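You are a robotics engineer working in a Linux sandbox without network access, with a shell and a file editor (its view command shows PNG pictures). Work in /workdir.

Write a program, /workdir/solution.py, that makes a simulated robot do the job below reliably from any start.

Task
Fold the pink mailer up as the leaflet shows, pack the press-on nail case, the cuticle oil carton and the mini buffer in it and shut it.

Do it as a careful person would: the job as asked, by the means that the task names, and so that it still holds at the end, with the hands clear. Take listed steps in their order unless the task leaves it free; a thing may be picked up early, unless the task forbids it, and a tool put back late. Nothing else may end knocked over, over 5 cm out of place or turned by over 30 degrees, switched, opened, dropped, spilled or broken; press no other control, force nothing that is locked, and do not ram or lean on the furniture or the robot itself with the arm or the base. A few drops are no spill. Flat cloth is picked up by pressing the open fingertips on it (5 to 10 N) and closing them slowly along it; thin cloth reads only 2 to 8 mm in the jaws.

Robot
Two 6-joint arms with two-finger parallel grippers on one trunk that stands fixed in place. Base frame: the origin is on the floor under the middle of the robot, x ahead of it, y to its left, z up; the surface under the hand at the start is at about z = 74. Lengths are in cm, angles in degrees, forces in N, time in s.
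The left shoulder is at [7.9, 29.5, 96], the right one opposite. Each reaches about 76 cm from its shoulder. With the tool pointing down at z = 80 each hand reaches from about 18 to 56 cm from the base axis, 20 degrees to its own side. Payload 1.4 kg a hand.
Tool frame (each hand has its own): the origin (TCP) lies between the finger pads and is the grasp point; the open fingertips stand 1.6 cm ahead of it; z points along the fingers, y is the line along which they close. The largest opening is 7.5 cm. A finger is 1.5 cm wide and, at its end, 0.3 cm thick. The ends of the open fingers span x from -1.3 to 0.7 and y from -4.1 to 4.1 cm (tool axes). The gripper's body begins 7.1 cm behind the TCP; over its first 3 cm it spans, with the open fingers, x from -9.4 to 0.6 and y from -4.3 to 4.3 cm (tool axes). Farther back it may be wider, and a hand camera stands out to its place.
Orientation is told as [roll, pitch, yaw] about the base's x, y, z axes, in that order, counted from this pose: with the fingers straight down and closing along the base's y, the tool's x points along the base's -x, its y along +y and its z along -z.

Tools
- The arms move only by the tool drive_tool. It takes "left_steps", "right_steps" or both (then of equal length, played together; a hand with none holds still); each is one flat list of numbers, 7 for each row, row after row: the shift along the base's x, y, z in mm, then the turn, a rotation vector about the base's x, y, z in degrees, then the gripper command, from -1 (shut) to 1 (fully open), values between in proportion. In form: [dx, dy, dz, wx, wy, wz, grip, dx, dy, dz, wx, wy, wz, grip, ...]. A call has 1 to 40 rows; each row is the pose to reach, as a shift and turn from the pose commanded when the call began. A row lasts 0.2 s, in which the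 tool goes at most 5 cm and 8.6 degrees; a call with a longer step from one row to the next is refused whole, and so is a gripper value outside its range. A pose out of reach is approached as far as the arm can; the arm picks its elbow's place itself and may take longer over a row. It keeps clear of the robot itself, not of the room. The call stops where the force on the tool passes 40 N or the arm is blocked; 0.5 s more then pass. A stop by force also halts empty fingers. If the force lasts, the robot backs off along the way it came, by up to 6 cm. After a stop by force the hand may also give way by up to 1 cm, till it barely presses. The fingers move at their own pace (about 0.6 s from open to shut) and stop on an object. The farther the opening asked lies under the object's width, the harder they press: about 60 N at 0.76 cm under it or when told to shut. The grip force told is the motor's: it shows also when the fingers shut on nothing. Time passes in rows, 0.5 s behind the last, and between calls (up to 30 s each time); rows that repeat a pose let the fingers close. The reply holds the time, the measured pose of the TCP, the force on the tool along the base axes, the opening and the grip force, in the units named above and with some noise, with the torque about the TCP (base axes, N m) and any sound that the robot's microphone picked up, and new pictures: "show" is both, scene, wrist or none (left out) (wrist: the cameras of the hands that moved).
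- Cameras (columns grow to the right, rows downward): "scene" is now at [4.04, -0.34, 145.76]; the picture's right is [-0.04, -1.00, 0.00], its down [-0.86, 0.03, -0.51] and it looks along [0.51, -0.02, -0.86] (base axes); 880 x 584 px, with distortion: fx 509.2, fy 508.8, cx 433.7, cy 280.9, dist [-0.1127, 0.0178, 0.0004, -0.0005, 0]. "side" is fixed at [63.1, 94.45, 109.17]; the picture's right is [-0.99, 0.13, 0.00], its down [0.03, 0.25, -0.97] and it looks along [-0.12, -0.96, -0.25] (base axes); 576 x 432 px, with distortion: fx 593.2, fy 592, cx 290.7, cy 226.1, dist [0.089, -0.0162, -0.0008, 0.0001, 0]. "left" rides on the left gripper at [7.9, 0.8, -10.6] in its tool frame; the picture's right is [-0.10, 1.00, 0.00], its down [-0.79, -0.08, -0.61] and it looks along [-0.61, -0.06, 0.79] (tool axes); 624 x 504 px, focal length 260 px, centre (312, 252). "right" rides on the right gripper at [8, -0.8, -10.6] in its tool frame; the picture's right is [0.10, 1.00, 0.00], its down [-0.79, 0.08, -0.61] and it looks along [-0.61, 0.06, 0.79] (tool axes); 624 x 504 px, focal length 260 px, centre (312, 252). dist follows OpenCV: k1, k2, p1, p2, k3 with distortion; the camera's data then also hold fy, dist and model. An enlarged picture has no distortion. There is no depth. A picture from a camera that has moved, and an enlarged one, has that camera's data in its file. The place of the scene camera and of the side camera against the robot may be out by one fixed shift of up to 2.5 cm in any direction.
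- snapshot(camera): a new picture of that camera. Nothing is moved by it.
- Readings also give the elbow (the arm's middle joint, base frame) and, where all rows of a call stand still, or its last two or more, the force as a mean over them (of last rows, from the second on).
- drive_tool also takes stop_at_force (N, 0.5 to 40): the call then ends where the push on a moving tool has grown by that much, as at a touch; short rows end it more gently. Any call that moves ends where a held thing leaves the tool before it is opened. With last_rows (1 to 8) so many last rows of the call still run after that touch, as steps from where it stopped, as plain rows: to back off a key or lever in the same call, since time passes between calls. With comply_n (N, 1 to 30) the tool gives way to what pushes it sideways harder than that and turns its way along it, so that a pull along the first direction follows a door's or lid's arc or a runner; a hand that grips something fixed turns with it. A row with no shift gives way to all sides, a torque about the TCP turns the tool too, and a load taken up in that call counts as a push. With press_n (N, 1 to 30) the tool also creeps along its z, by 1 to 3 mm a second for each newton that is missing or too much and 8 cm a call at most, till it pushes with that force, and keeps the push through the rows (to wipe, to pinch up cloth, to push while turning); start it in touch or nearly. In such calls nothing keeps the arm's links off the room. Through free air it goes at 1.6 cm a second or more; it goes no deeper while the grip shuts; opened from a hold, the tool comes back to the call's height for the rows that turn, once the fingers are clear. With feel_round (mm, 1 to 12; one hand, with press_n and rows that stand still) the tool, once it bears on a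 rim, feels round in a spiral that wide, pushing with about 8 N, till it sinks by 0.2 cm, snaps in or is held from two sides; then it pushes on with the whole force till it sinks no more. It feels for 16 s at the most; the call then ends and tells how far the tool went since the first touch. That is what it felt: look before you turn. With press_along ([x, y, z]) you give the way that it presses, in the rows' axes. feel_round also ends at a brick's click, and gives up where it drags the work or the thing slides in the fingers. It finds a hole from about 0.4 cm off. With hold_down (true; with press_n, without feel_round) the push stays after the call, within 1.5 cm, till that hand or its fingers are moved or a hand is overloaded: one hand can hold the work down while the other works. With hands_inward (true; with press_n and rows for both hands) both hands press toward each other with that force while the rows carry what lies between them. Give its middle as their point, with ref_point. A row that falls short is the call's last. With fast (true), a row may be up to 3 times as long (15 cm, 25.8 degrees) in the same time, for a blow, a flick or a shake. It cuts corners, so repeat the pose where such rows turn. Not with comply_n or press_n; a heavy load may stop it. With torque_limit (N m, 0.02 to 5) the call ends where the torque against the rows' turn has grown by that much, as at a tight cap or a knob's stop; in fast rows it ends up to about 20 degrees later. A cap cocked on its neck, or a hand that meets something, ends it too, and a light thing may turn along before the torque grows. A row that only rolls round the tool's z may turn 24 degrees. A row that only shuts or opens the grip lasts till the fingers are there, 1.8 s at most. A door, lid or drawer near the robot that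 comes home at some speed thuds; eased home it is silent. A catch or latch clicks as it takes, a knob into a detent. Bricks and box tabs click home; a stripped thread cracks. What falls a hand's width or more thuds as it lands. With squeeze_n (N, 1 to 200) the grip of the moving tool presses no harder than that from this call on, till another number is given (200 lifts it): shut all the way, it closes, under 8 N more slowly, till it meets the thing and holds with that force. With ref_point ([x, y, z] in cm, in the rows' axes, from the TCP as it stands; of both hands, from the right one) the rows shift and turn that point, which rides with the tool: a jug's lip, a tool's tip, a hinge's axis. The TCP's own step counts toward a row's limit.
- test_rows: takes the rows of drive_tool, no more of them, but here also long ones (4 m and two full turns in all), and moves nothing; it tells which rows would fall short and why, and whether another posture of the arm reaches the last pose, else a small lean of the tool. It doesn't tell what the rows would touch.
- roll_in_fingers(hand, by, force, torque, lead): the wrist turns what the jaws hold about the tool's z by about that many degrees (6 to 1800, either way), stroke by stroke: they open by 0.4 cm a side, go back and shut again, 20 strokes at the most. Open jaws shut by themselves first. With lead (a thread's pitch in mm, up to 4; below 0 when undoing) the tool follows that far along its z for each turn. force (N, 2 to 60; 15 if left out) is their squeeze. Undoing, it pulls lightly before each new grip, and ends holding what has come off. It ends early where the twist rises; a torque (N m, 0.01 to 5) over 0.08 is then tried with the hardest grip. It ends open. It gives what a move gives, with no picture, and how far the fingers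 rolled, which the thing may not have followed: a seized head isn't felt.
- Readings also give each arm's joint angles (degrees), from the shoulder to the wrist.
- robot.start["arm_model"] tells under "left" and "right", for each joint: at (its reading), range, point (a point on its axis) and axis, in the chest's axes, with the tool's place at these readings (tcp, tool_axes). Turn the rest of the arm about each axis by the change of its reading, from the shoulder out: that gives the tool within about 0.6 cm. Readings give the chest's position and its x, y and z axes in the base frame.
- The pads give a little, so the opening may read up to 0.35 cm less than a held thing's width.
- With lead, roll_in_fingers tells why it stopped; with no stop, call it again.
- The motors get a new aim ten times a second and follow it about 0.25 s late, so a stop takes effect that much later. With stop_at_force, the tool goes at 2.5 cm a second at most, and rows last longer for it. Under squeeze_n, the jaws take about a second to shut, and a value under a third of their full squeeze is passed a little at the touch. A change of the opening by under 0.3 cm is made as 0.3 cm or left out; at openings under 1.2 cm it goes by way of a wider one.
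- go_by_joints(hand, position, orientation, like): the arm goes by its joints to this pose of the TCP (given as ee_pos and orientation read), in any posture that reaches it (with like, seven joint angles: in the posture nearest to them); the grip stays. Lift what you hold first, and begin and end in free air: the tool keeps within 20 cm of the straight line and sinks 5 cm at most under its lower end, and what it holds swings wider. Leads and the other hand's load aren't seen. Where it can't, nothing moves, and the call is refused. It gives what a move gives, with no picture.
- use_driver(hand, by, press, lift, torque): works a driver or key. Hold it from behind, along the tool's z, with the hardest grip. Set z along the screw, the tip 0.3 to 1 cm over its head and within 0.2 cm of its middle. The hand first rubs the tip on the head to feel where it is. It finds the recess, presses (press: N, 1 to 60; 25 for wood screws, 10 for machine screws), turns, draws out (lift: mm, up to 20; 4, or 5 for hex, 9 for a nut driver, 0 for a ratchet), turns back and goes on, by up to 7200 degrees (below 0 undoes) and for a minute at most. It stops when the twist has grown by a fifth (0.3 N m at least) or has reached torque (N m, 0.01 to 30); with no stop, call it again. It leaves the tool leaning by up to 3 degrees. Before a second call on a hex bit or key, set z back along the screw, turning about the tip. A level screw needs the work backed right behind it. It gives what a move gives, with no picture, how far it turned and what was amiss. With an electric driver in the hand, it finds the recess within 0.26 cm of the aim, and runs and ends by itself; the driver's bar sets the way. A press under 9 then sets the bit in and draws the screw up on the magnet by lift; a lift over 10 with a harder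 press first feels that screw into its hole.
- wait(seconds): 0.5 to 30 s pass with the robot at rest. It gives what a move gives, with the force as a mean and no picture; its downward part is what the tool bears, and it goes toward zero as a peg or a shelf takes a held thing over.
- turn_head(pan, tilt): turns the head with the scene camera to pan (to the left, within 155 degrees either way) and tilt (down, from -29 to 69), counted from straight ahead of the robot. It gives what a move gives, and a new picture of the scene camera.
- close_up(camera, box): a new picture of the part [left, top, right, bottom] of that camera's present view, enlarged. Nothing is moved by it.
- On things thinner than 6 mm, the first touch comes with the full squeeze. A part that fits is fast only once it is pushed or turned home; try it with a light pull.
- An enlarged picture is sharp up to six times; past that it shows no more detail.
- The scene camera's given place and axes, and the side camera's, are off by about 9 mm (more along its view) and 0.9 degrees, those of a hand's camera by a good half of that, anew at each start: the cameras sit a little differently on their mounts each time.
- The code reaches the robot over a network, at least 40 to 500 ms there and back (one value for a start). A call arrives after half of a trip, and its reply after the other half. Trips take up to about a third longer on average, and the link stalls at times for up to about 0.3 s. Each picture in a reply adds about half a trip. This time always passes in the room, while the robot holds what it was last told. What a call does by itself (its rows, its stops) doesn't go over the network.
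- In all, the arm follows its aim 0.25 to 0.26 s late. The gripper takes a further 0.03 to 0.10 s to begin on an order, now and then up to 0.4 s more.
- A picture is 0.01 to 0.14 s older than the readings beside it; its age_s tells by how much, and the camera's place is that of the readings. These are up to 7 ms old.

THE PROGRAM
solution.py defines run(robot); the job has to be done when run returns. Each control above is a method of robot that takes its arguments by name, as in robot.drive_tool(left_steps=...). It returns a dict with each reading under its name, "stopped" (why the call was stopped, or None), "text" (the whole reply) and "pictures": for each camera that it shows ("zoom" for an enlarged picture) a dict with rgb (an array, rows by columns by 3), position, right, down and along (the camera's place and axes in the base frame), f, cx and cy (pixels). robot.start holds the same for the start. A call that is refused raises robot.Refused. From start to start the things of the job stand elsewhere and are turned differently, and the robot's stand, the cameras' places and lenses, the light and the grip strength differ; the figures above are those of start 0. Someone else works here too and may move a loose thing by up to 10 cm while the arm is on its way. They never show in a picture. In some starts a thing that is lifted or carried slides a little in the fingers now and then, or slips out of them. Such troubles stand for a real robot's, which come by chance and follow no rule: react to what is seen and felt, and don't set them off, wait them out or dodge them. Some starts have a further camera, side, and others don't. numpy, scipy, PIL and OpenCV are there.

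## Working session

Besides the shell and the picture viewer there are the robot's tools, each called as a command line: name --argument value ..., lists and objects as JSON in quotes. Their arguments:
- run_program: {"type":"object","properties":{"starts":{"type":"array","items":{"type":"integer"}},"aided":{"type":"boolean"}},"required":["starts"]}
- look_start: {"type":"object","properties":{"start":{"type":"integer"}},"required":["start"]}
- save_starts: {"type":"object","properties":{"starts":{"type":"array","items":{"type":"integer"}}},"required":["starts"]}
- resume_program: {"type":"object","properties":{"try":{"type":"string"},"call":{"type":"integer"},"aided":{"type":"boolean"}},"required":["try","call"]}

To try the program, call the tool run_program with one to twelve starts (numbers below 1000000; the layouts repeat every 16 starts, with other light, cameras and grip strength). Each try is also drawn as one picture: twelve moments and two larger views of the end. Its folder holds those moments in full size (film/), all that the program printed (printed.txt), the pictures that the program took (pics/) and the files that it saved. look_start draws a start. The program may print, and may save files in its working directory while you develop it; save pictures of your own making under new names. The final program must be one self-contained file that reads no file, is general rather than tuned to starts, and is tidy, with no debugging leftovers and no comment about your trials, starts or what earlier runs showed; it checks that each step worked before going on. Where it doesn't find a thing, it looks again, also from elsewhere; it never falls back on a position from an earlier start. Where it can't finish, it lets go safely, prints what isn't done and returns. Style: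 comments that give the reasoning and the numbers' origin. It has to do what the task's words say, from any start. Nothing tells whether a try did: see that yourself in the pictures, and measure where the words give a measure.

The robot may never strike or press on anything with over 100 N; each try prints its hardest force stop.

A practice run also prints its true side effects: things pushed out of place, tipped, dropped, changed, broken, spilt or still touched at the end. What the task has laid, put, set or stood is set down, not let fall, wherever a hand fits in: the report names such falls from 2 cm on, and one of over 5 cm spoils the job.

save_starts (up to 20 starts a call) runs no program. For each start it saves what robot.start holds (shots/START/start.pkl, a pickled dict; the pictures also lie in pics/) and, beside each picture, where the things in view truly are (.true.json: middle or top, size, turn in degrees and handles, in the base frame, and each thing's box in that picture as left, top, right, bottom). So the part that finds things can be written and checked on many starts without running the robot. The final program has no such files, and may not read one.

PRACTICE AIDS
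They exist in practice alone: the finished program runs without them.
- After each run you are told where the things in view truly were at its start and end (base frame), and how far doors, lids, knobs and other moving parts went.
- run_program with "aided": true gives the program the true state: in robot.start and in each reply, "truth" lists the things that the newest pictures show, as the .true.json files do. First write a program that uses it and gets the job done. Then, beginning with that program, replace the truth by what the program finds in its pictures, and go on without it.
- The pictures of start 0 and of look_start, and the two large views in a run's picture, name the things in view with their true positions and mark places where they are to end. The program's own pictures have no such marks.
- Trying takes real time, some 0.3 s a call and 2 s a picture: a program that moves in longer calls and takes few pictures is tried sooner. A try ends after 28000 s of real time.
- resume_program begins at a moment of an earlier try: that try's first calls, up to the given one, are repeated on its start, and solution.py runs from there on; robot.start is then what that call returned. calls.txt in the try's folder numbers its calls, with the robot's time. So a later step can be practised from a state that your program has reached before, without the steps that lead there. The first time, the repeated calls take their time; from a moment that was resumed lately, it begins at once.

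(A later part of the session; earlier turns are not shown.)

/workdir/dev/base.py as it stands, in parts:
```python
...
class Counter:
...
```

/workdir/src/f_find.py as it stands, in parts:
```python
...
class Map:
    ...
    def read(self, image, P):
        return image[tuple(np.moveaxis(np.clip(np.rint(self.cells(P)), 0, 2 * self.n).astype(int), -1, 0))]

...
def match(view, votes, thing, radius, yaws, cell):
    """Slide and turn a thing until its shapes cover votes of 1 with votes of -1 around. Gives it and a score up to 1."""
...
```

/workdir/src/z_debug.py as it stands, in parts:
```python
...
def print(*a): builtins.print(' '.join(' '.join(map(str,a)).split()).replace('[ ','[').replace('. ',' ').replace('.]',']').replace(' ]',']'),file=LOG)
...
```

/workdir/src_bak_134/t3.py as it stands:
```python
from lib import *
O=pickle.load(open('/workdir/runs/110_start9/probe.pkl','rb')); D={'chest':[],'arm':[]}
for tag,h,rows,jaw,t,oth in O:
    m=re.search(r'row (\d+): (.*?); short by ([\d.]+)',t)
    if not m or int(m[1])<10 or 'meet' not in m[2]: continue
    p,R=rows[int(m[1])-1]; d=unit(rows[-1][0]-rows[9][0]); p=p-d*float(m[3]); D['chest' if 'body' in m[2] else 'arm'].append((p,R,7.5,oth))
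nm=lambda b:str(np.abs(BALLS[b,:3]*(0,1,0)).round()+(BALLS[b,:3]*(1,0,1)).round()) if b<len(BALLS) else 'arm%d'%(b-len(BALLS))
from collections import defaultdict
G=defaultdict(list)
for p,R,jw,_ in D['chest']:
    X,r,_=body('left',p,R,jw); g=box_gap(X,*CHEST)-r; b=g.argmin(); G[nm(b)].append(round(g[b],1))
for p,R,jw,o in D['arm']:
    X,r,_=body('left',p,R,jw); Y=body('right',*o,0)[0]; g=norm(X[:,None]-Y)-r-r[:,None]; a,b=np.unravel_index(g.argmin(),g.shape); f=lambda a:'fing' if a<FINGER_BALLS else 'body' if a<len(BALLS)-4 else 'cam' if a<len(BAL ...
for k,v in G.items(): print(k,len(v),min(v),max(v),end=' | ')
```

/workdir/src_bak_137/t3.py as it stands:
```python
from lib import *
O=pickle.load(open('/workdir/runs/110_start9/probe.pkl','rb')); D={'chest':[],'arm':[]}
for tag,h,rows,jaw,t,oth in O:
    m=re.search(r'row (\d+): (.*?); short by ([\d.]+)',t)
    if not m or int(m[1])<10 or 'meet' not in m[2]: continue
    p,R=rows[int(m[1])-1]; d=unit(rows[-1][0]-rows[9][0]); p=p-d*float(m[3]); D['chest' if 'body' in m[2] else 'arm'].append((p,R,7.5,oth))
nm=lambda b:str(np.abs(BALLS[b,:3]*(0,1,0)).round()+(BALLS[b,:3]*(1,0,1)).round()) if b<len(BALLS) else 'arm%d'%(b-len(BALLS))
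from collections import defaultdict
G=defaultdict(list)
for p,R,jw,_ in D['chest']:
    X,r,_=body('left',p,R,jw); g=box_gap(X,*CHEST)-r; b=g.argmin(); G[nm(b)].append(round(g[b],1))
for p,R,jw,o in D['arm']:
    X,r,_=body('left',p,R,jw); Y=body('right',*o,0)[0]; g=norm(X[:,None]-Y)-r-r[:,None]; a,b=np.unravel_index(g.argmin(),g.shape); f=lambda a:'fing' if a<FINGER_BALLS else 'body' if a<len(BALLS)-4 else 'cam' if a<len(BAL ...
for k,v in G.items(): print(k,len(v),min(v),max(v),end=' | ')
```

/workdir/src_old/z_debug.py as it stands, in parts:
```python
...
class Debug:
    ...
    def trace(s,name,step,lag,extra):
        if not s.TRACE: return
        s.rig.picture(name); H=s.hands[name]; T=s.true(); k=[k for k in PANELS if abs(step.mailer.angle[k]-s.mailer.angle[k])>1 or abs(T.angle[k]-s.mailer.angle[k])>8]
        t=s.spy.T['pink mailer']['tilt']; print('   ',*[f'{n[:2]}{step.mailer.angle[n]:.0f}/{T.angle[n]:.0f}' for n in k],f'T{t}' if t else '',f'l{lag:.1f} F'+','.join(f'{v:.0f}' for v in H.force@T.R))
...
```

```bash
cd /workdir/src && cat z_debug.py; cat tt2; grep -l "held thing left" ../runs/1[34]*_start*/trace.txt | head -30
```

```text
import pickle, time, zlib, base64, traceback, builtins
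np.set_printoptions(precision=1, suppress=True, linewidth=200)
RESUME=None; STOP_AT=None; MAX_TIME=9000; K0=None; WATCH=None
SHORT={'fw':'front','bw':'back','lfe':'fearL','rfe':'fearR','lbe':'bearL','rbe':'bearR','low':'outerL','row':'outerR','lwt':'topL','rwt':'topR','liw':'innerL','riw':'innerR','l':'lid','llw':'wingL','rlw':'wingR','tf':'tuck'}
LOG=open('log.txt','w',buffering=1)
def print(*a): builtins.print(' '.join(' '.join(map(str,a)).split()).replace('[ ','[').replace('. ',' ').replace('.]',']').replace(' ]',']'),file=LOG)
class Spy:
    def __init__(s,robot):
        s._r=robot; s.n=0; s.T={}; s.start=robot.start; s.Refused=robot.Refused; s.take(robot.start); s.t=0
    def take(s,r):
        for t in r.get('truth',[]): s.T[t['name']]=t
        s.g={h:r.get(h+'_grasp_force') for h in HANDS} if 'left_grasp_force' in r else s.__dict__.get('g',{})
        s.t=r.get('t',0) or s.__dict__.get('t',0)
    def __getattr__(s,k):
        f=getattr(s._r,k)
        def call(**kw):
            s.n+=1; r=f(**kw); s.take(r)
            ex=' / '.join(l for l in r['text'].split('\n') if not l.startswith(('t:','left_','right_','chest','head pan','left joints allow','right joints allow','picture','truth','stops so far')) and l.strip())
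            if ex and k=='drive_tool': print(' >>',s.n,ex[:150])
            return r
        return call
def holds_table():
    return {**{k:v for k,v in globals().items() if isinstance(v,Way)},**{k+n:w for k,v in globals().items() if isinstance(v,dict) and k.isupper() for n,w in v.items() if isinstance(w,Way)},**{f'BOX{n}':w for n,w in enumerate(ON_BOX)}}
def enc(o):
    if isinstance(o,Way): return ('#way',[k for k,v in holds_table().items() if v is o][0])
    if type(o).__name__ in ('Hand','Space','Table','Map','Thing','Mailer','Plan'): return ('#obj',type(o).__name__,enc(o.__dict__))
    if isinstance(o,dict): return {k:enc(v) for k,v in o.items()}
    if isinstance(o,np.ndarray) and o.size>9999: return ('#zero',o.shape) if o.ndim==3 else o.round(1).clip(-30,30)
    return o
def dec(o):
    if isinstance(o,dict): return {k:dec(v) for k,v in o.items()}
    if isinstance(o,tuple) and o and isinstance(o[0],str):
        if o[0]=='#way': return holds_table()[o[1]]
        if o[0]=='#zero': return np.zeros(o[1],np.uint8)
        if o[0]=='#obj': c=globals()[o[1]]; x=c.__new__(c); x.__dict__.update(dec(o[2])); return x.but() if o[1]=='Mailer' else x
    return o
class Quit(Exception): pass
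class J(Job):
    def __init__(s,robot):
        st=pickle.loads(zlib.decompress(base64.b64decode(RESUME))) if RESUME and robot.start.get('t',1)>0 else None
        if st: robot.start.update({h+k:v for h in HANDS for k,v in (('_ee_pos',(30,0,90)),('_orientation',(0,0,0)),('_opening',0),('_ft_force',(0,0,0))) if h+k not in robot.start})
        if st: robot.start['pictures']={h:dict(rgb=np.full((99,99,3),128,np.uint8),position=vec(50,0,130),along=-UP,right=vec(0,-1,0),down=vec(-1,0,0),f=50,cx=50,cy=50) for h in HANDS}
        s.spy=Spy(robot); super().__init__(s.spy); s.marks={}; s.old={}; s.t0=time.time(); s.k=0; s.k0=0
        if st:
            s.spy.n=st['n']; s.spy.T={**st['T'],**s.spy.T}; s.k0=K0 or st['k']; d=dec(st['job'])
            for h in HANDS:
                H=s.hands[h]; H.__dict__.update(d['hands'][h].__dict__)
                if len(H.causes)!=6*len(H.fixes): H.fixes=H.fixes[:0]; H.readings=ik(h,*H.raw)[0]
            s.space.__dict__.update(d['space'].__dict__); s.__dict__.update({k:v for k,v in d.items() if k not in ('hands','space')})
            if s.mailer: s.old=dict(s.mailer.angle)
            if not isinstance(s.tray_home,Thing): s.tray_home=s.space.things[TRAY]
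            s.woods={h:w if np.ndim(w)==2 else [w] for h,w in s.woods.items()}
        f0=s.rig.follow
        def follow(name,steps,*a,**kw):
            n=s.spy.n; M=f0(name,steps,*a,**kw); k=[k for k in PANELS if abs(steps[0].mailer.angle[k]-steps[-1].mailer.angle[k])>1]
            if s.spy.T: s.rig.picture(name)
            print(f' {n}-{s.spy.n} follow',*[f'{c} {M.angle[c]:.0f}/{s.true().angle[c]:.0f}' for c in k],s.hands[name].force@M.R,s.changes()); return M
        s.rig.follow=follow; m0=s.rig.move; TR=open('trace.txt','w',buffering=1)
        def move(name,steps,*a,**kw):
            try: m0(name,steps,*a,**kw)
            finally:
                h,M=s.hands[name],s.mailer; ex=''
                if WATCH and WATCH(s,name): s.rig.picture(name); ex=s.changes()
                if M: builtins.print(' '.join(f"{s.spy.n} {name[0]} tip{M.local(h.pose[0]+TIP*h.pose[1][:,2])} lag{(h.aim[0]-h.pose[0])@M.R} {(rotvec(h.aim[1]@h.pose[1].T)@M.R).round()} push{(h.push@M.R).round()} F{(h.force@M.R).round()} o{h.opening} g{s.spy.g.get(name)} {ex}".split()).replace('[ ','[').replace('. ',' ').replace('.]',']').replace(' ]',']'),file=TR)
        s.rig.move=move
    def true(s):
        T=s.spy.T
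        if not T: return s.mailer
        m=T['pink mailer']
        return Mailer(m['centre'],m['yaw'],**{SHORT[''.join(w[0] for w in n.split()[2:])]:t['now'] for n,t in T.items() if 'now' in t and n.startswith('pink mailer')})
    def changes(s):
        M=s.true(); now={**M.angle,'x':M.centre[0]*3,'y':M.centre[1]*3,'yaw':M.yaw}; d={k:v for k,v in now.items() if abs(v-s.old.get(k,0))>2}; s.old.update(d); t=s.spy.T and s.spy.T['pink mailer']['tilt']
        return '{'+' '.join([f'{k}={v/3:.1f}' if k in 'xy' else f'{k}={v:.0f}' for k,v in d.items()]+[f'TILT {t}']*bool(t))+'}' if d or t else ''
    def errors(s,creases=()):
        T,M=s.true(),s.mailer; e=M.centre-T.centre
        return ' '.join([f'{k}~{M.angle[k]:.0f}/{T.angle[k]:.0f}' for k in PANELS if k in creases or abs(M.angle[k]-T.angle[k])>6+6*(k[:3] in('top','inn'))]+[f'd{e[:2]}{wrap(M.yaw-T.yaw):.0f}',s.changes()])
    def draw(s,view,M,tag=''):
        im=view.rgb[...,::-1].copy(); im[view.blind>0]=im[view.blind>0]*.7
        i,X,px,N,rim,*_=view.edges(M)
        for p,r in zip(px,rim): cv2.circle(im,tuple(np.int32(p*16)),20,(0,140,0) if r else (200,0,0),-1,cv2.LINE_AA,4)
        for t in s.space.things.values():
            if (unit(t.corners()-view.camera['position'])@view.camera['along']).min()>.3:
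                for p in project(view.camera,t.corners()): cv2.circle(im,tuple(np.int32(p*16)),30,(0,0,255),-1,cv2.LINE_AA,4)
        cv2.imwrite(f'fit{s.spy.n:04d}{tag}.jpg',im)
    def keep(s,view,tag):
        pickle.dump(dict(cam={k:v for k,v in view.given.items() if k!='rgb'},jpg=cv2.imencode('.jpg',view.rgb[...,::-1],[1,97])[1],blind=np.packbits(view.blind>0),pivot=view.pivot,turn=view.turn,shift=view.shift,
            M=enc(s.mailer),T=s.spy.T,wood=s.wood),open(f'view{s.spy.n:04d}{tag}.pkl','wb')); s.views[tag[0]=='h']=view; return view
    views={}
    def hand_view(s,name,*a): return s.keep(super().hand_view(name,*a),name[0])
    def head_view(s,*a,**k): return s.keep(super().head_view(*a,**k),'h')
    def seen(s,f,name,creases):
        h=s.hands[name]; a=h.pose[0]
        try: return getattr(super(),f)(name,**creases)
        finally:
            s.draw(s.views[0],s.mailer)
            if f=='measure': s.draw(s.views[1],s.mailer,'h')
            print(f' {s.spy.n} {f} {name[0]} by{norm(h.pose[0]-a):.1f} {h.pose[0]-h.raw[0]}{rotvec(h.pose[1]@h.raw[1].T).round()}',s.errors(creases))
    def look(s,name,**creases): return s.seen('look',name,creases)
    def measure(s,name,**creases): s.seen('measure',name,creases)
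    def take_stock(s,**creases):
        super().take_stock(**creases); s.draw(s.views[1],s.mailer,'h'); print(f' {s.spy.n} stock',s.errors(creases))
    def tell(s,t):
        T=s.spy.T; n=t.name
        return f"{n.split()[-1]}{s.mailer.local(t.centre)}{wrap(t.yaw-s.mailer.yaw,180):.0f}"+(f" true{s.true().local(T[n]['centre']-t.size*UP/2)}{wrap(T[n]['yaw']-s.true().yaw,180):.0f} t{T[n]['tilt']}" if n in T else '')
    def find_goods(s):
        super().find_goods(); s.draw(s.views[1],s.mailer,'h'); print(f' {s.spy.n} goods',*map(s.tell,s.space.things.values()))
    def look_in(s,name):
        try: t=super().look_in(name); print(f' {s.spy.n} look_in',s.tell(t),name in s.packed); return t
        finally: s.draw(s.views[0],s.mailer)
    def in_hand(s,name,thing,*a):
        r=super().in_hand(name,thing,*a); print(f' {s.spy.n} in_hand',(r.centre-thing.centre)@thing.R); return r
    def look_at(s,name,thing,radius):
        h=s.hands[name]; a=h.shift; r=super().look_at(name,thing,radius); print(f' {s.spy.n} look_at {r} by{norm(h.shift-a):.1f} {h.shift}{rotvec(h.turn).round()}'); return r
    def feel(s,name,level,most):
        e=super().feel(name,level,most); print(f' {s.spy.n} feel {e:.2f}'); return e
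    def hold(s,plan,**k):
        a=s.mailer.pose; b=plan.steps(s.mailer)[-1].mailer.pose
        if apart(a,b)>.1: print(f'{s.spy.n} SLIDE',a,b,plan.way.spot[plan.i],plan.way.pinched or plan.steps(s.mailer)[-1].jaws)
        return super().hold(plan,**k)
    def grip(s,plan,name):
        r=super().grip(plan,name); print(f' {s.spy.n} grip {name} {s.hands[plan.hand].opening}'); return r
    def plan(s,ways,holds):
        plan=super().plan(ways,holds); M=s.mailer
        def say(pl):
            R=M.R.T@pl.steps(M)[-1].R; return f'{pl.hand[0]} {pl.way.spot[pl.i]} z{R[:,2]} x{R[:,0]}'
        print(f'{s.spy.n} PLAN {plan.way.steps.__qualname__.split(".")[0]} {plan.room:.1f}',say(plan),'| '+say(plan.hold) if plan.hold else ''); return plan
    def finish(s,stage):
        s.k+=1
        if s.k<s.k0: return []
        if STOP_AT and STOP_AT in stage[0][0]: s.mark(stage[0][0]); raise Quit
        return super().finish(stage)
    def attempt(s,text,work,creases):
        s.mark(text)
        if time.time()-s.t0>MAX_TIME: raise Quit
        super().attempt(text,work,creases)
    def mark(s,tag):
        job={k:v for k,v in s.__dict__.items() if k not in ('tidying','spy','rig','marks','old','t0','k','k0')}
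        s.marks[s.spy.n]=base64.b64encode(zlib.compress(pickle.dumps(dict(n=s.spy.n,T=s.spy.T,k=s.k,job=enc(job)))))
        pickle.dump(s.marks,open('state.pkl','wb')); print(f'== {s.spy.n} {tag} ({time.time()-s.t0:.0f}s, t={s.spy.t:.0f})'); s.last=tag
def run(robot):
    j=J(robot)
    try: j.do()
    except Quit: pass
    except Exception: print('CRASH',traceback.format_exc()[-700:])
    builtins.print(open('log.txt').read().splitlines()[-1][-300:])
#!/bin/bash
awk -v a=$2 -v b=$3 '$1>=a && $1<=b' /workdir/runs/$1/trace.txt | sed -E 's/push\[-?0 -?0 -?0\] //; s/ g[0-9.]+//; s/push/p/; s/tip//; s/lag//' | cut -c1-${W:-150}
```

```bash
cd /workdir/runs; grep -n "held thing" 1[34]*_start*/log.txt | cut -c1-140 | head -50; ls 140_start91 | grep -v -E "^(fit|view)"; head -5 140_start91/calls.txt; grep -n "held thing" 140_start*/calls.txt | head -3 | cut -c1-600
```

```text
130_start32/log.txt:140:>> 552 stopped in row 4 (right hand): the held thing left the tool; the commanded pose is now the measured one
130_start34/log.txt:106:>> 410 stopped in row 4 (left hand): the held thing left the tool; the commanded pose is now the measured one
130_start35/log.txt:120:>> 461 stopped in row 4 (left hand): the held thing left the tool; the commanded pose is now the measured one
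130_start38/log.txt:109:>> 426 stopped in row 5 (right hand): the held thing left the tool; the commanded pose is now the measured one
130_start38/log.txt:110:>> 427 stopped in row 1 (right hand): the held thing left the tool; the commanded pose is now the measured one
130_start42/log.txt:139:>> 508 stopped in row 4 (left hand): the held thing left the tool; the commanded pose is now the measured one
130_start42/log.txt:154:>> 569 stopped in row 4 (right hand): the held thing left the tool; the commanded pose is now the measured one
130_start44/log.txt:135:>> 525 stopped in row 3 (right hand): the held thing left the tool; the commanded pose is now the measured one
130_start47/log.txt:191:>> 677 stopped in row 1 (left hand): the held thing left the tool; the commanded pose is now the measured one
130_start47/log.txt:192:Trying to pack the mini buffer: the left hand stopped: stopped in row 1 (left hand): the held thing left the tool; t
134_start52/log.txt:114:>> 439 stopped in row 4 (left hand): the held thing left the tool; the commanded pose is now the measured one
134_start53/log.txt:110:>> 417 stopped in row 4 (left hand): the held thing left the tool; the commanded pose is now the measured one
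134_start53/log.txt:193:>> 685 stopped in row 2 (right hand): the held thing left the tool; the commanded pose is now the measured one
134_start58/log.txt:137:>> 529 stopped in row 6 (right hand): the held thing left the tool; the commanded pose is now the measured one
134_start59/log.txt:142:>> 548 stopped in row 1 (left hand): the held thing left the tool; the commanded pose is now the measured one
134_start59/log.txt:143:Trying to pack the press-on nail case: the left hand stopped: stopped in row 1 (left hand): the held thing left the 
134_start60/log.txt:134:>> 504 stopped in row 4 (left hand): the held thing left the tool; the commanded pose is now the measured one
134_start60/log.txt:145:>> 555 stopped in row 3 (left hand): the held thing left the tool; the commanded pose is now the measured one
134_start60/log.txt:146:>> 558 stopped in row 4 (left hand): the held thing left the tool; the commanded pose is now the measured one
134_start62/log.txt:128:>> 525 stopped in row 4 (right hand): the held thing left the tool; the commanded pose is now the measured one
137_start66/log.txt:129:>> 517 stopped in row 4 (right hand): the held thing left the tool; the commanded pose is now the measured one
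137_start68/log.txt:127:>> 498 stopped in row 4 (left hand): the held thing left the tool; the commanded pose is now the measured one
137_start70/log.txt:109:>> 432 stopped in row 4 (right hand): the held thing left the tool; the commanded pose is now the measured one
137_start72/log.txt:123:>> 474 stopped in row 4 (right hand): the held thing left the tool; the commanded pose is now the measured one
137_start73/log.txt:128:>> 491 stopped in row 3 (right hand): the held thing left the tool; the commanded pose is now the measured one
137_start77/log.txt:128:>> 503 stopped in row 4 (left hand): the held thing left the tool; the commanded pose is now the measured one
137_start77/log.txt:139:>> 553 stopped in row 5 (right hand): the held thing left the tool; the commanded pose is now the measured one
137_start79/log.txt:147:>> 568 stopped in row 3 (right hand): the held thing left the tool; the commanded pose is now the measured one
140_start80/log.txt:125:>> 487 stopped in row 5 (right hand): the held thing left the tool; the commanded pose is now the measured one
140_start81/log.txt:118:>> 454 stopped in row 4 (left hand): the held thing left the tool; the commanded pose is now the measured one
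140_start81/log.txt:133:>> 518 stopped in row 5 (right hand): the held thing left the tool; the commanded pose is now the measured one
140_start83/log.txt:95:>> 393 stopped in row 6 (left hand): the held thing left the tool; the commanded pose is now the measured one
140_start83/log.txt:110:>> 465 stopped in row 4 (right hand): the held thing left the tool; the commanded pose is now the measured one
140_start85/log.txt:114:>> 424 stopped in row 4 (left hand): the held thing left the tool; the commanded pose is now the measured one
140_start86/log.txt:104:>> 395 stopped in row 10 (left hand): the held thing left the tool; the commanded pose is now the measured one
140_start92/log.txt:110:>> 432 stopped in row 4 (right hand): the held thing left the tool; the commanded pose is now the measured one
140_start93/log.txt:106:>> 411 stopped in row 5 (left hand): the held thing left the tool; the commanded pose is now the measured one
calls.txt
film
film.png
log.txt
pics
printed.txt
solution.py
state.pkl
trace.txt
1 3.4 s drive_tool
2 6.9 s drive_tool
3 8.3 s turn_head
4 45.6 s drive_tool
5 45.9 s snapshot
```

```bash
cd /workdir/src; cat > t6.py <<'E'
import glob,re,os
for d in sorted(glob.glob('/workdir/runs/1[34][0479]_start*')):
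    L=open(d+'/log.txt').read().splitlines(); T=[l for l in open(d+'/trace.txt')]
    for i,l in enumerate(L):
        m=re.match(r'>> (\d+) stopped in row \d+ \((\w)\w+ hand\): the held',l)
        if m:
            n=int(m[1]); tag=[x for x in L[:i] if 'PLAN' in x][-1]
            if '|' not in tag: print(d[-10:],n,tag.split()[2],'no holder'); continue
            o=[t for t in T if int(t.split()[0])>n and t.split()[1]!=m[2]][:2]
            print(d[-10:],n,tag.split()[2],' || '.join(re.sub(r'push\S+ \S+ \S+|g\S+$','',x.strip())[:110] for x in o))
E
python3 t6.py | cut -c1-230
```

```text
30_start32 552 roll_over 561 l tip[-7.8 3.4 5.2] lag[-1.7 -3 -2.1] [-6 2 1]  F[-2 -1 -1] o2.96  || 562 l tip[-6.7 1.8 12.1] lag[-2.5 -4.3 -3.8] [-10 5 0]  F[4 6 -2] o2.96 
30_start34 410 roll_over 419 r tip[9.5 5.8 4] lag[-0.2 -3.5 -1.4] [-7 -2 2]  F[-1 -5 3] o3.01  || 420 r tip[9.4 3.5 9.9] lag[-0.1 -4.7 -2.5] [-10 -2 2]  F[0 4 -1] o3.01 
30_start35 461 roll_over 470 r tip[11.1 3.5 2.9] lag[-0.7 -1.2 -0.6] [-2 -0 2]  F[-1 -2 -1] o3.01  || 471 r tip[10.9 2.8 9.9] lag[-1.1 -3.7 -2.6] [-8 -0 3]  F[1 4 -0] o3.01 
30_start38 426 roll_over 436 l tip[-7.7 2.4 4.8] lag[-2.1 -2.3 -2] [-5 3 -1]  F[1 1 -3] o2.96  || 437 l tip[-6.3 0.5 12.1] lag[-3.3 -3.2 -4.1] [-8 7 0]  F[5 5 -0] o2.96 
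30_start38 427 roll_over 436 l tip[-7.7 2.4 4.8] lag[-2.1 -2.3 -2] [-5 3 -1]  F[1 1 -3] o2.96  || 437 l tip[-6.3 0.5 12.1] lag[-3.3 -3.2 -4.1] [-8 7 0]  F[5 5 -0] o2.96 
30_start42 508 roll_over 517 r tip[9.7 6 4.1] lag[-0.4 -3.1 -1.8] [-7 -1 3]  F[-1 -5 4] o3.02  || 518 r tip[9 3.9 10] lag[-0.6 -4.9 -3.2] [-11 -1 3]  F[2 5 -2] o3.02 
30_start42 569 roll_over 578 l tip[-8.4 1.2 4.7] lag[-1.3 -2.6 -1.7] [-5 2 0]  F[-1 -2 -3] o2.95  || 579 l tip[-7.3 -0.1 12.1] lag[-2.2 -4.4 -3.9] [-10 5 -0]  F[3 6 0] o2.95 
30_start44 525 roll_over 537 l tip[-8 2.9 5.1] lag[-1.6 -2.6 -1.8] [-6 4 0]  F[-0 -0 -4] o2.96  || 538 l tip[-6.7 1.4 12.4] lag[-2.8 -4.1 -3.9] [-10 6 0]  F[4 6 -2] o2.96 
30_start47 677 pick_and_put no holder
34_start52 439 roll_over 457 r tip[11.9 6.5 4.3] lag[-1.4 -4.5 -1.7] [-8 1 2]  F[-2 -4 3] o3.0  || 458 r tip[11.7 4.1 10.3] lag[-1.6 -5.3 -2.6] [-10 2 2]  F[-0 5 -0] o3.0 
34_start53 417 roll_over 435 r tip[10.6 5.4 4.2] lag[-0.7 -2.7 -1.3] [-7 1 1]  F[-2 -4 2] o2.99  || 436 r tip[10.3 3.8 10.5] lag[-1.2 -4.3 -2.6] [-10 1 2]  F[2 5 -0] o2.99 
34_start53 685 tuck_in 
34_start58 529 roll_over 539 l tip[-8.5 2.8 4.7] lag[-1.5 -2.2 -1.5] [-5 3 -0]  F[-1 1 -4] o2.96  || 540 l tip[-7.2 1.4 12.2] lag[-2.6 -3.8 -3.8] [-9 6 1]  F[4 5 -0] o2.96 
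34_start59 548 pick_and_put no holder
34_start60 504 roll_over 511 r tip[7.4 4.3 3.5] lag[0.2 -1.5 -0.6] [-4 -1 1]  F[1 -0 -4] o0.2  || 512 r tip[7.1 6.2 4.6] lag[0.3 -1.8 -1] [-5 -1 0]  F[1 -5 2] o0.2 
34_start60 555 roll_over 560 r tip[7.1 4.9 4.9] lag[1.1 -2.7 -1.5] [-7 -2 1]  F[1 -0 -3] o3.0  || 561 r tip[6 3.4 11.5] lag[1.8 -4.5 -3.1] [-10 -4 1]  F[-3 6 -2] o3.0 
34_start60 558 roll_over 560 r tip[7.1 4.9 4.9] lag[1.1 -2.7 -1.5] [-7 -2 1]  F[1 -0 -3] o3.0  || 561 r tip[6 3.4 11.5] lag[1.8 -4.5 -3.1] [-10 -4 1]  F[-3 6 -2] o3.0 
34_start62 525 roll_over 535 l tip[-8.2 -1.6 4] lag[-1.1 -0.4 -1.1] [-1 2 -0]  F[-1 -1 -3] o2.97  || 536 l tip[-6.6 -2.6 12] lag[-2.5 -0.9 -3.4] [-1 6 1]  F[-2 1 -4] o2.97 
37_start66 517 roll_over 527 l tip[-8.6 1 5.5] lag[-1.2 -0.9 -2.4] [-3 3 1]  F[4 1 -2] o2.95  || 528 l tip[-6.9 -1.1 12.1] lag[-2.7 -1.8 -3.8] [-4 7 1]  F[-1 1 -3] o2.95 
37_start68 498 roll_over 516 r tip[9 7.4 5] lag[0.2 -4.6 -2.3] [-10 -0 2]  F[1 -4 4] o3.0  || 517 r tip[8.5 4.7 10.5] lag[0.3 -5 -2.8] [-12 -0 3]  F[-0 5 -1] o3.0 
37_start70 432 roll_over 450 l tip[-7.3 2.6 5.1] lag[-2.1 -2.4 -2.2] [-5 4 -1]  F[0 1 -2] o2.96  || 451 l tip[-6.1 1 12.3] lag[-3.2 -3.7 -4.1] [-8 7 -0]  F[5 5 -0] o2.96 
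37_start72 474 roll_over 484 l tip[-9.1 -0.7 3.6] lag[-0.6 -0.9 -0.7] [-1 1 0]  F[0 -1 -3] o2.96  || 485 l tip[-7.7 -0.8 11.2] lag[-1.8 -2.3 -2.4] [-4 4 0]  F[-2 0 -4] o2.96 
37_start73 491 roll_over 509 l tip[-7.8 -1 5] lag[-1.8 -0.7 -1.9] [-1 3 0]  F[-1 0 -4] o2.96  || 510 l tip[-7.4 -2.7 11] lag[-2.1 -0.5 -2.2] [-1 4 -0]  F[-0 2 -4] o2.96 
37_start77 503 roll_over 513 r tip[8.2 5.7 4.4] lag[0.5 -2.9 -1.5] [-7 -1 1]  F[2 -4 1] o3.0  || 514 r tip[6.8 3.9 10.2] lag[1 -4.3 -2.2] [-9 -2 1]  F[-1 6 -2] o3.0 
37_start77 553 roll_over 571 l tip[-9.4 -1.2 4.4] lag[-0.4 -0.6 -1.3] [-2 1 0]  F[-0 1 -3] o2.96  || 572 l tip[-8.1 -0.5 12] lag[-1.6 -2.8 -3.1] [-6 4 -0]  F[-1 1 -3] o2.96 
37_start79 568 roll_over 581 l tip[-8.1 2.7 4.4] lag[-1.4 -2.7 -1.7] [-5 3 0]  F[0 -1 -2] o2.96  || 582 l tip[-7.2 1.5 11.6] lag[-2.1 -4.4 -3.7] [-9 5 0]  F[3 6 -1] o2.94 
40_start80 487 roll_over 497 l tip[-8.4 3 4.7] lag[-1.4 -2.8 -1.8] [-6 2 1]  F[1 1 -2] o2.94  || 498 l tip[-7.5 1.7 11.9] lag[-2.1 -4.5 -3.7] [-10 5 1]  F[3 6 -1] o2.94 
40_start81 454 roll_over 464 r tip[9.6 7.6 6.5] lag[-0.5 -4.8 -3.4] [-12 0 1]  F[-1 -5 2] o3.0  || 465 r tip[9.3 4.5 11.8] lag[-0.6 -5.4 -4.1] [-13 0 2]  F[2 5 -1] o3.0 
40_start81 518 roll_over 528 l tip[-8.4 -0 4.3] lag[-1.3 -1.9 -1.5] [-4 2 -0]  F[-1 1 -2] o2.95  || 529 l tip[-7.1 -1.1 12.4] lag[-2.5 -3.7 -4.2] [-8 6 -0]  F[5 7 -0] o2.95 
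40_start83 393 roll_over 411 r tip[9.3 8.2 5.5] lag[-0 -4.6 -3] [-11 -2 3]  F[-0 -3 2] o2.99  || 412 r tip[9.6 5 11] lag[-0.2 -5.2 -3.8] [-12 -2 3]  F[-1 5 -1] o2.99 
40_start83 465 roll_over 475 l tip[-7.7 1.3 4.4] lag[-1.6 -1.6 -2.1] [-3 3 -0]  F[1 1 -2] o2.96  || 476 l tip[-6.3 -0.5 11.9] lag[-2.7 -2.7 -4.3] [-6 6 -1]  F[6 6 -1] o2.96 
40_start85 424 roll_over 434 r tip[9.5 7.2 4.8] lag[-0.3 -4.1 -2.2] [-9 0 2]  F[1 -4 1] o2.99  || 435 r tip[9.1 4.5 10.9] lag[-0.3 -4.6 -3.2] [-11 0 2]  F[1 5 -1] o2.99 
40_start86 395 roll_over 413 r tip[8.1 4.5 3.4] lag[0.1 -2.5 -1] [-6 -1 2]  F[2 -4 3] o3.0  || 415 r tip[9.4 2.3 8.4] lag[0.3 -2.1 -2.5] [-6 -0 4]  F[-2 5 -1] o3.0 
40_start92 432 roll_over 442 l tip[-7.6 3 5.1] lag[-1.8 -2.7 -2] [-6 4 -0]  F[-2 -1 -2] o2.96  || 443 l tip[-6 1.5 12.5] lag[-3.4 -4.2 -4.2] [-10 7 0]  F[4 7 -1] o2.96 
40_start93 411 roll_over 429 r tip[8.3 5.6 4.3] lag[0.7 -2.9 -1.4] [-6 -2 1]  F[1 -4 3] o3.01  || 430 r tip[7.4 4 10.2] lag[1 -4.5 -2.3] [-9 -3 0]  F[-2 6 -1] o3.01 
```

```bash
cd /workdir/src; cat > t6.py <<'E'
import glob,re,os,collections
C=collections.Counter()
for d in sorted(glob.glob('/workdir/runs/1[34][0479]_start*')):
    B=open(d+'/log.txt').read().split('\n== ')
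    for i,b in enumerate(B):
        if 'PLAN roll_over' in b:
            st='held thing' in b
            m=re.findall(r'stock outer(\w)~\S+/(\d+) inner\w~\S+/(\d+)',b)
            ok=bool(m) and int(m[-1][1])>85 and int(m[-1][2])>80
            cl=b.count('click')
            C[(d[14:17],st,'ok' if ok else 'bad')]+=1
for k in sorted(C): print(k,C[k])
E
python3 t6.py; python3 t3.py | cut -c1-200; sed -n 120,294p j_fold.py
```

```text
('130', False, 'bad') 24
('130', True, 'bad') 7
('134', False, 'bad') 23
('134', True, 'bad') 6
('137', False, 'bad') 22
('137', True, 'bad') 8
('140', False, 'bad') 15
('140', True, 'bad') 9
130_32 None 72/75 133 -3.1,7.4,o4.5,F1 | -3.4,8.1,o4.4,F0 | -3.3,7.8,o4.4,F2 | -2.8,7.1,o2.0,F8 90/91
130_34 None 72/71 130 -3.5,7.6,o4.5,F1 | -3.5,8.5,o4.5,F1 | -3.5,8.1,o4.5,F5 | -3.5,6.6,o2.0,F12 91/91
130_35 None 71/71 131 -3.6,7.9,o3.9,F2 | -3.7,8.4,o3.9,F0 | -3.6,8,o3.9,F2 | -3.6,6.7,o1.5,F13 92/91
130_38 None 72/73 131 -3,7.3,o4.8,F2 | -2.9,9.2,o4.9,F6 | -3,8.5,o4.8,F2 | -3,6.9,o2.3,F15 92/91
130_39 None 72/72 129 -3.4,7.9,o4.4,F1 | -3.4,8.7,o4.4,F1 | -3.4,8.1,o4.4,F4 | -3.2,6.6,o1.9,F14 92/91
130_42 None 72/73 131 -3.1,7.2,o4.8,F0 | -3.3,8.4,o5.1,F2 | -3.1,7.7,o5.0,F4 | -2.5,7,o2.4,F9 92/91
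130_44 None 71/72 133 -3.1,7.4,o4.5,F-0 | -3.3,8.2,o4.5,F2 | -3.2,7.9,o4.5,F1 | -3,6.9,o2.0,F8 91/91
130_45 None 72/73 135 -3.5,7.7,o4.6,F1 | -3.2,9.9,o4.8,F9 | -3.6,8.1,o4.5,F4 | -3.5,6.9,o2.0,F14 91/91
130_47 None 72/74 135 -3.3,8.1,o4.1,F-2 | -3,9.6,o4.3,F6 | -3.4,8.1,o4.1,F2 | -3.7,7,o1.6,F15 92/91
134_49 None 71/70 131 -3.6,8,o3.8,F1 | -3.7,8.5,o4.1,F1 | -3.6,8.2,o4.1,F5 | -3.6,6.7,o1.6,F12 86/91
134_51 None 72/71 131 -3.2,7.8,o4.4,F2 | -3.6,8.3,o4.3,F1 | -3.5,8,o4.3,F3 | -3.4,6.7,o1.9,F11 92/91
134_52 None 72/70 133 -2.8,7.8,o4.8,F1 | -3.1,9.1,o4.8,F3 | -3.1,7.6,o4.8,F6 | -2.4,6.6,o2.3,F10 91/91
134_53 None 72/72 127 -4,7.8,o3.8,F-0 | -4,8.2,o3.7,F-2 | -4,7.7,o3.7,F4 | -3.4,6.7,o1.3,F9 93/91
134_56 None 72/73 132 -3.3,7.9,o4.4,F1 | -3.4,9,o4.5,F4 | -3.4,8.4,o4.3,F5 | -3.4,6.9,o1.9,F15 92/91
134_57 None 71/70 131 -3.4,7.7,o4.3,F0 | -3.3,8.6,o4.7,F1 | -3.2,8.1,o4.6,F5 | -2.9,6.7,o2.0,F10 92/91
134_58 None 72/74 133 -3.1,7.4,o5.0,F1 | -3.4,8.8,o5.0,F2 | -3.2,8.1,o5.0,F6 | -2.7,7.2,o2.6,F9 92/91
134_59 None 71/72 130 -3.1,7.7,o4.2,F0 | -3.2,8.1,o4.2,F1 | -3,7.7,o4.2,F2 | -3.2,7,o1.7,F9 91/91
134_62 None 71/70 132 -3.1,7.4,o4.7,F1 | -3.2,8.7,o5.1,F4 | -3.2,8.1,o5.0,F5 | -3.2,6.9,o2.4,F15 92/91
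134_63 None 72/70 129 -3,7.2,o4.8,F2 | -3.2,7.9,o4.8,F1 | -3.1,7.6,o4.8,F2 | -2.6,6.5,o2.3,F15 92/91
137_64 None 72/74 132 -3,7.7,o4.8,F1 | -3.4,8.6,o4.8,F2 | -3.3,8,o4.7,F3 | -2.7,7.1,o2.3,F9 91/91
137_66 None 72/73 134 -3.2,7.6,o4.8,F0 | -2.9,9.6,o5.1,F8 | -3.1,7.7,o5.0,F4 | -3.2,6.9,o2.5,F17 92/91
137_68 None 71/71 134 -3.2,8,o4.4,F2 | -3.5,8.6,o4.3,F1 | -3.4,8.3,o4.3,F2 | -3.3,6.8,o1.9,F13 93/91
137_71 None 72/75 134 -3.3,8,o4.2,F1 | -3.5,9,o4.4,F3 | -3.4,8.3,o4.3,F5 | -3.4,7.1,o1.8,F17 92/91
137_72 None 72/73 131 -3.1,7.8,o4.6,F2 | -3.4,8.6,o4.6,F2 | -3.3,8,o4.5,F3 | -3.4,6.9,o2.1,F15 93/91
137_73 None 71/70 131 -3.2,7.6,o4.6,F1 | -3,9.1,o4.8,F4 | -2.9,8.2,o4.7,F4 | -3,6.7,o2.3,F16 92/91
137_74 None 72/73 132 -3.1,7.7,o4.6,F2 | -3.3,8.6,o4.6,F2 | -3.2,8.1,o4.5,F1 | -3.1,7.1,o2.1,F9 90/91
137_75 None 72/74 130 -3.1,7.3,o4.9,F1 | -3.3,8.4,o4.9,F2 | -3,7.8,o4.8,F1 | -2.5,7.1,o2.4,F8 90/91
137_76 None 71/71 137 -2.9,7.2,o5.4,F1 | -3,8.7,o5.4,F3 | -3,8.1,o5.3,F6 | -2.2,7,o2.8,F10 92/91
137_77 None 71/70 133 -3.4,7.3,o4.6,F0 | -3.5,8.7,o4.6,F4 | -3.4,8,o4.6,F2 | -3.3,6.7,o2.1,F14 92/91
137_79 None 71/71 133 -3.3,7.8,o4.3,F2 | -3.4,9.3,o4.5,F5 | -3.5,8.6,o4.3,F5 | -3.5,7,o1.9,F16 92/91
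139_77 None 72/72 133 -2.7,7.4,o5.3,F2 | -3.1,8.4,o5.3,F2 | -2.8,7.8,o5.3,F6 | -2.3,6.9,o2.9,F11 91/91
140_80 None 71/71 138 -2.8,7.3,o5.1,F1 | -3.2,8.4,o5.1,F2 | -3.1,7.8,o5.1,F2 | -2.3,7.1,o2.7,F9 89/91
140_81 None 71/71 130 -3.6,7.8,o3.9,F0 | -3.7,8.4,o3.9,F0 | -3.6,8,o3.9,F4 | -3.6,6.8,o1.4,F16 91/91
140_83 None 72/69 128 -3.3,8,o4.5,F0 | -3.5,8.6,o4.5,F1 | -3.5,8.2,o4.5,F5 | -3.5,6.5,o2.0,F9 92/91
140_84 None 71/72 131 -3,7.9,o4.7,F1 | -3.2,9.1,o4.7,F5 | -3.2,8,o4.6,F5 | -3.1,7,o2.2,F17 92/91
140_85 None 72/74 127 -3.2,7.8,o4.6,F-1 | -3.5,8.1,o4.5,F3 | -3.7,7.7,o4.5,F4 | -3.1,6.9,o2.1,F10 92/91
140_86 None 71/71 131 -2.9,7.8,o4.7,F2 | -3.1,9.1,o4.8,F4 | -3.1,8.2,o4.7,F5 | -3.1,6.9,o2.2,F12 93/91
140_90 None 72/72 130 -3,7.7,o5.0,F1 | -3.4,8.6,o5.0,F0 | -3,7.9,o4.9,F6 | -2.6,7,o2.6,F9 92/91
140_92 None 72/72 139 -3.1,7.1,o5.7,F1 | -2.7,9.4,o5.8,F8 | -3,8.7,o5.6,F5 | -2.1,7,o3.2,F10 90/91
140_93 None 71/68 136 -3.2,7.9,o4.5,F2 | -2.9,9.9,o4.7,F10 | -3.6,8.5,o4.7,F6 | -3.7,7.3,o2.1,F13 45/42
140_94 None 72/72 131 -3.4,7.9,o4.5,F2 | -3.5,8.9,o4.5,F2 | -3.3,8.4,o4.4,F4 | -3.4,6.8,o2.0,F14 92/91
140_95 None 72/70 132 -3.4,7.7,o4.2,F0 | -3.7,8.5,o4.1,F1 | -3.7,7.9,o4.1,F2 | -3.5,6.5,o1.8,F12 92/91
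        # The last of the push has leant a loose back wall over to about 50 degrees.
        self.mailer = self.mailer.but(**dict.fromkeys(loose, 51))
        self.measure(hand, **{name: 24}, **loose)
        # An ear that has stuck on the base will spring back yet.
        self.mailer = self.mailer.but(**{name: min(self.mailer.angle[name], expected + 20)})

    def tilt_for(self, plan, side):
        """The holding hand tilts the mailer by 8 degrees, so that the other can put its finger under the side flap."""
        (p, R), Q, pivot = self.hands[plan.hold.hand].aim, rot(-SIGN[side] * self.mailer.v, 8), self.mailer.at(-SIGN[side] * 9.82, 0)
        self.rig.go(plan.hold.hand, pivot + Q @ (p - pivot), Q @ R, push=-5 * UP, stride=1)
        self.slip_under(plan.hand, plan.steps(self.mailer))
        self.rig.go(plan.hold.hand, p, R, push=-10 * UP, stride=0.7)

    def check_ears(self, side, holds):
        """An ear that is left outside could not be put right once the tabs are in. Gives the plan for the side wall."""
        plan = self.prepare([roll_over(side)], holds)
        self.measure(plan.hand, **{'fear' + side: 20, 'bear' + side: 20})
        return plan

    def side_wall(self, side, holds):
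        plan, ears = self.check_ears(side, holds), ('fear' + side, 'bear' + side)
        # Once the other side has locked the walls, an ear that stands out over the flap can't give way to it.
        for ear in ears if self.mailer.stands('L') and self.mailer.angle['outer' + side] < 20 else ():
            if self.mailer.angle[ear] < 81:
                self.swing(ear, holds)
                plan = self.check_ears(side, holds)
        if min(self.mailer.angle[ear] for ear in ears) < 60:
            raise Failed('an ear is not turned in')
        rig, hand, (outer, top, inner) = self.rig, self.hands[plan.hand], wall_creases(side)
        inward, by_ear = -SIGN[side] * self.mailer.u, plan.hold.way is AT_EAR
        start, steps = self.mailer, plan.steps(self.mailer)
        rig.move(hand.name, steps[:2], stride=1.2)
        if start.angle[outer] < 10:
            self.tilt_for(plan, side)
        half = next(k for k, step in enumerate(steps) if k > 1 and step.mailer.angle[outer] > 87)
        if half > 2:
            if by_ear and start.angle[ears[1]] < 95:
                # The flap would jam under an ear that stands out over it, unless that ear's end is lifted.
                self.lean_back(77)
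            reached = rig.follow(hand.name, steps[2:half + 1], 2, finger=-inward if steps[2].jaws else inward)
            self.mailer = self.mailer.but(**{name: reached.angle[name] for name in (outer, top, inner)})
            if by_ear:
                # Even a degree past upright, the back wall's corner would stand under the side wall's top.
                self.lean_back(UPRIGHT_BACK)
            # The wrist has turned far, and its error with it.
            self.measure(hand.name, **{outer: 24, inner: 24})
            if self.mailer.angle[outer] < 60:
                raise Failed('the outer wall did not rise')
            steps = plan.steps(start.moved(self.mailer.centre, self.mailer.yaw))
        rig.follow(hand.name, steps[half:-1], 2, 3, inward)
        with suppress(OutOfReach):
            rig.move(hand.name, steps[-1:], stride=0.5)  # the closing jaws make up for a small shortfall
        p, R = hand.pose
        rig.go(hand.name, p - (hand.opening - 3 * CARD) / 2 * inward, R, 0, -4 * UP, rest=5)
        if hand.opening > 2 * CARD:
            self.mailer = self.mailer.but(**dict.fromkeys(wall_creases(side), 90))
        self.seat_tabs(hand)

    def seat_tabs(self, hand):
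        """The full squeeze takes the tabs past their slots. They find them as it eases and the fingers slide down."""
        rig, clicks, (p, R) = self.rig, self.rig.clicks, hand.pose
        for again in (False, True):
            with suppress(Failed):
                if again:
                    # The fingers may have stood on the base, or the grip may not have eased.
                    rig.go(hand.name, jaws=1.8, squeeze_n=200, rest=2)
                    rig.go(hand.name, p + 0.5 * UP, R)
                    rig.go(hand.name, jaws=0, rest=4)
                    p, R = hand.pose
                for squeeze in (10, 6, 3.5, 2):
                    rig.go(hand.name, p, R, push=-(15 - squeeze / 2) * UP, squeeze_n=squeeze, stride=1, rest=2)
            rig.go(hand.name, *hand.pose, push=-4 * UP)
            if rig.clicks > clicks:
                break
        rig.go(hand.name, jaws=2.8, squeeze_n=200, rest=2)
        rig.go(hand.name, hand.aim[0] - 8 * R[:, 2])

    def squeeze_wall(self, side):
        plan = self.prepare([take_wall('outer' + side, [(SIGN[side] * 11.9, v) for v in (-2, 2)])], [])
        self.look(plan.hand)
        self.grip(plan, 'outer' + side)
        self.seat_tabs(self.hands[plan.hand])

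    def press_tabs(self, side, u, force):
        plan = self.prepare([press_top(side, u, force)], [])
        hand = self.hands[plan.hand]
        self.look(hand.name)
        steps = plan.steps(self.mailer)
        self.rig.move(hand.name, steps[1:2])
        self.rig.settle(hand.name, steps[1], within=0.12, tries=3)
        self.touch_down(hand.name, Step(), steps[2]._replace(p=hand.aim[0] - UP, R=None))
        self.rig.move(hand.name, steps[1::-1])

    def twist(self, ways, **rests):
        """Bend a flap of the lid by pinching it and turning the wrist. rests are the angles that this should leave."""
        plan = self.prepare(ways, ON_BOX)
        rig, hand, name = self.rig, plan.hand, plan.way.pinched
        self.look(hand, **{'lid': 8, name: 8})
        steps = self.grip(plan, name)
        for step in steps[1:-1]:
            rig.move(hand, [step], stride=1.2)
        self.mailer = self.mailer.but(**rests)
        rig.go(hand, jaws=4.5, rest=2)
        rig.move(hand, steps[-1:])
        self.measure(hand, **{'lid': 12, name: 15})

    def hem(self, way, name):
        """Get the jaws astride a fold of the lid."""
        plan = self.prepare([way], ON_BOX)
        rig, hand = self.rig, plan.hand
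        self.look(hand, **{'lid': 6, name: 6})
        steps = plan.steps(self.mailer)
        rig.move(hand, steps[:2])
        rig.settle(hand, steps[1])
        rig.follow(hand, steps[1:5], pace=1.5, most=3)
        return plan, steps

    def refold_wing(self, name):
        plan, steps = self.hem(refold(name), name)
        self.rig.go(plan.hand, jaws=steps[5].jaws, rest=3)
        self.mailer = steps[-1].mailer
        self.rig.move(plan.hand, steps[-2:-1], stride=0.8, rest=2)
        self.rig.move(plan.hand, steps[-1:])

    def over_fold(self, hand, state):
        """See that the jaws are astride the fold between lid and tuck flap. Gives how far they reach over it."""
        self.mailer = state.moved(self.mailer.centre, self.mailer.yaw)
        self.measure(hand.name, lid=8, tuck=20)
        (p, R), (fold, along, face) = hand.pose, self.mailer.crease('tuck')
        depth = (fold - p - TIP * R[:, 2]) @ along
        if depth < 2 or (p - fold) @ face < -0.3:
            raise Failed('the jaws did not get over the fold')
        return depth

    def take_lid(self):
        """Bring the lid half down by its fold with the tuck flap. Gives the hand, and the steps that shut it from that grip."""
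        plan, steps = self.hem(tuck_in(), 'tuck')
        hand, rest = self.hands[plan.hand], self.mailer.angle['lid']

        def steps_from(state):
            way = tuck_in(self.over_fold(hand, state))
            return list(way.steps(self.mailer.but(lid=rest), way.turn[plan.i], way.spot[plan.i]))
        steps = steps_from(steps[4].mailer)
        self.mailer = self.rig.follow(hand.name, [steps[4]._replace(push=steps[5].push), *steps[5:10]], 2.2, 4, self.mailer.v)
        if self.mailer.angle['lid'] < 32:
            raise Jammed('a wing has caught on its side wall')
        # The hand on the lid holds the mailer now, and a wing needs the room where the other one is.
        self.let_go()
        self.park(OTHER[hand.name])
        return hand, steps_from(self.mailer)[9:]

    def shut(self, force):
        rig, (hand, steps) = self.rig, self.take_lid()
        if rig.follow(hand.name, steps[:4], 1.3, 4, self.mailer.v).angle['lid'] < 65:
            raise Failed('the lid did not go down')
        for step in steps[4:]:
            rig.move(hand.name, [step], stride=0.8)
            if hand.pose[0][2] > step.p[2] + 1.8:
                raise Failed('the tuck flap did not go in')
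        self.press_home(hand, force)

    def press_again(self, force):
        plan = self.prepare([press_lid()], [])
        self.look(plan.hand, lid=8)
        self.rig.move(plan.hand, plan.steps(self.mailer)[1:], stride=0.6)
        self.press_home(self.hands[plan.hand], force)

    def press_home(self, hand, force):
        # The lid counts as ajar until it is seen to have stayed down.
        self.mailer = self.mailer.but(lid=66, tuck=98)
        self.rig.go(hand.name, push=-force * UP, stride=0.6, rest=3)
        p, R = hand.pose
        self.rig.move(hand.name, [Step(p, R), Step(p + 11 * UP)], stride=0.7)
```

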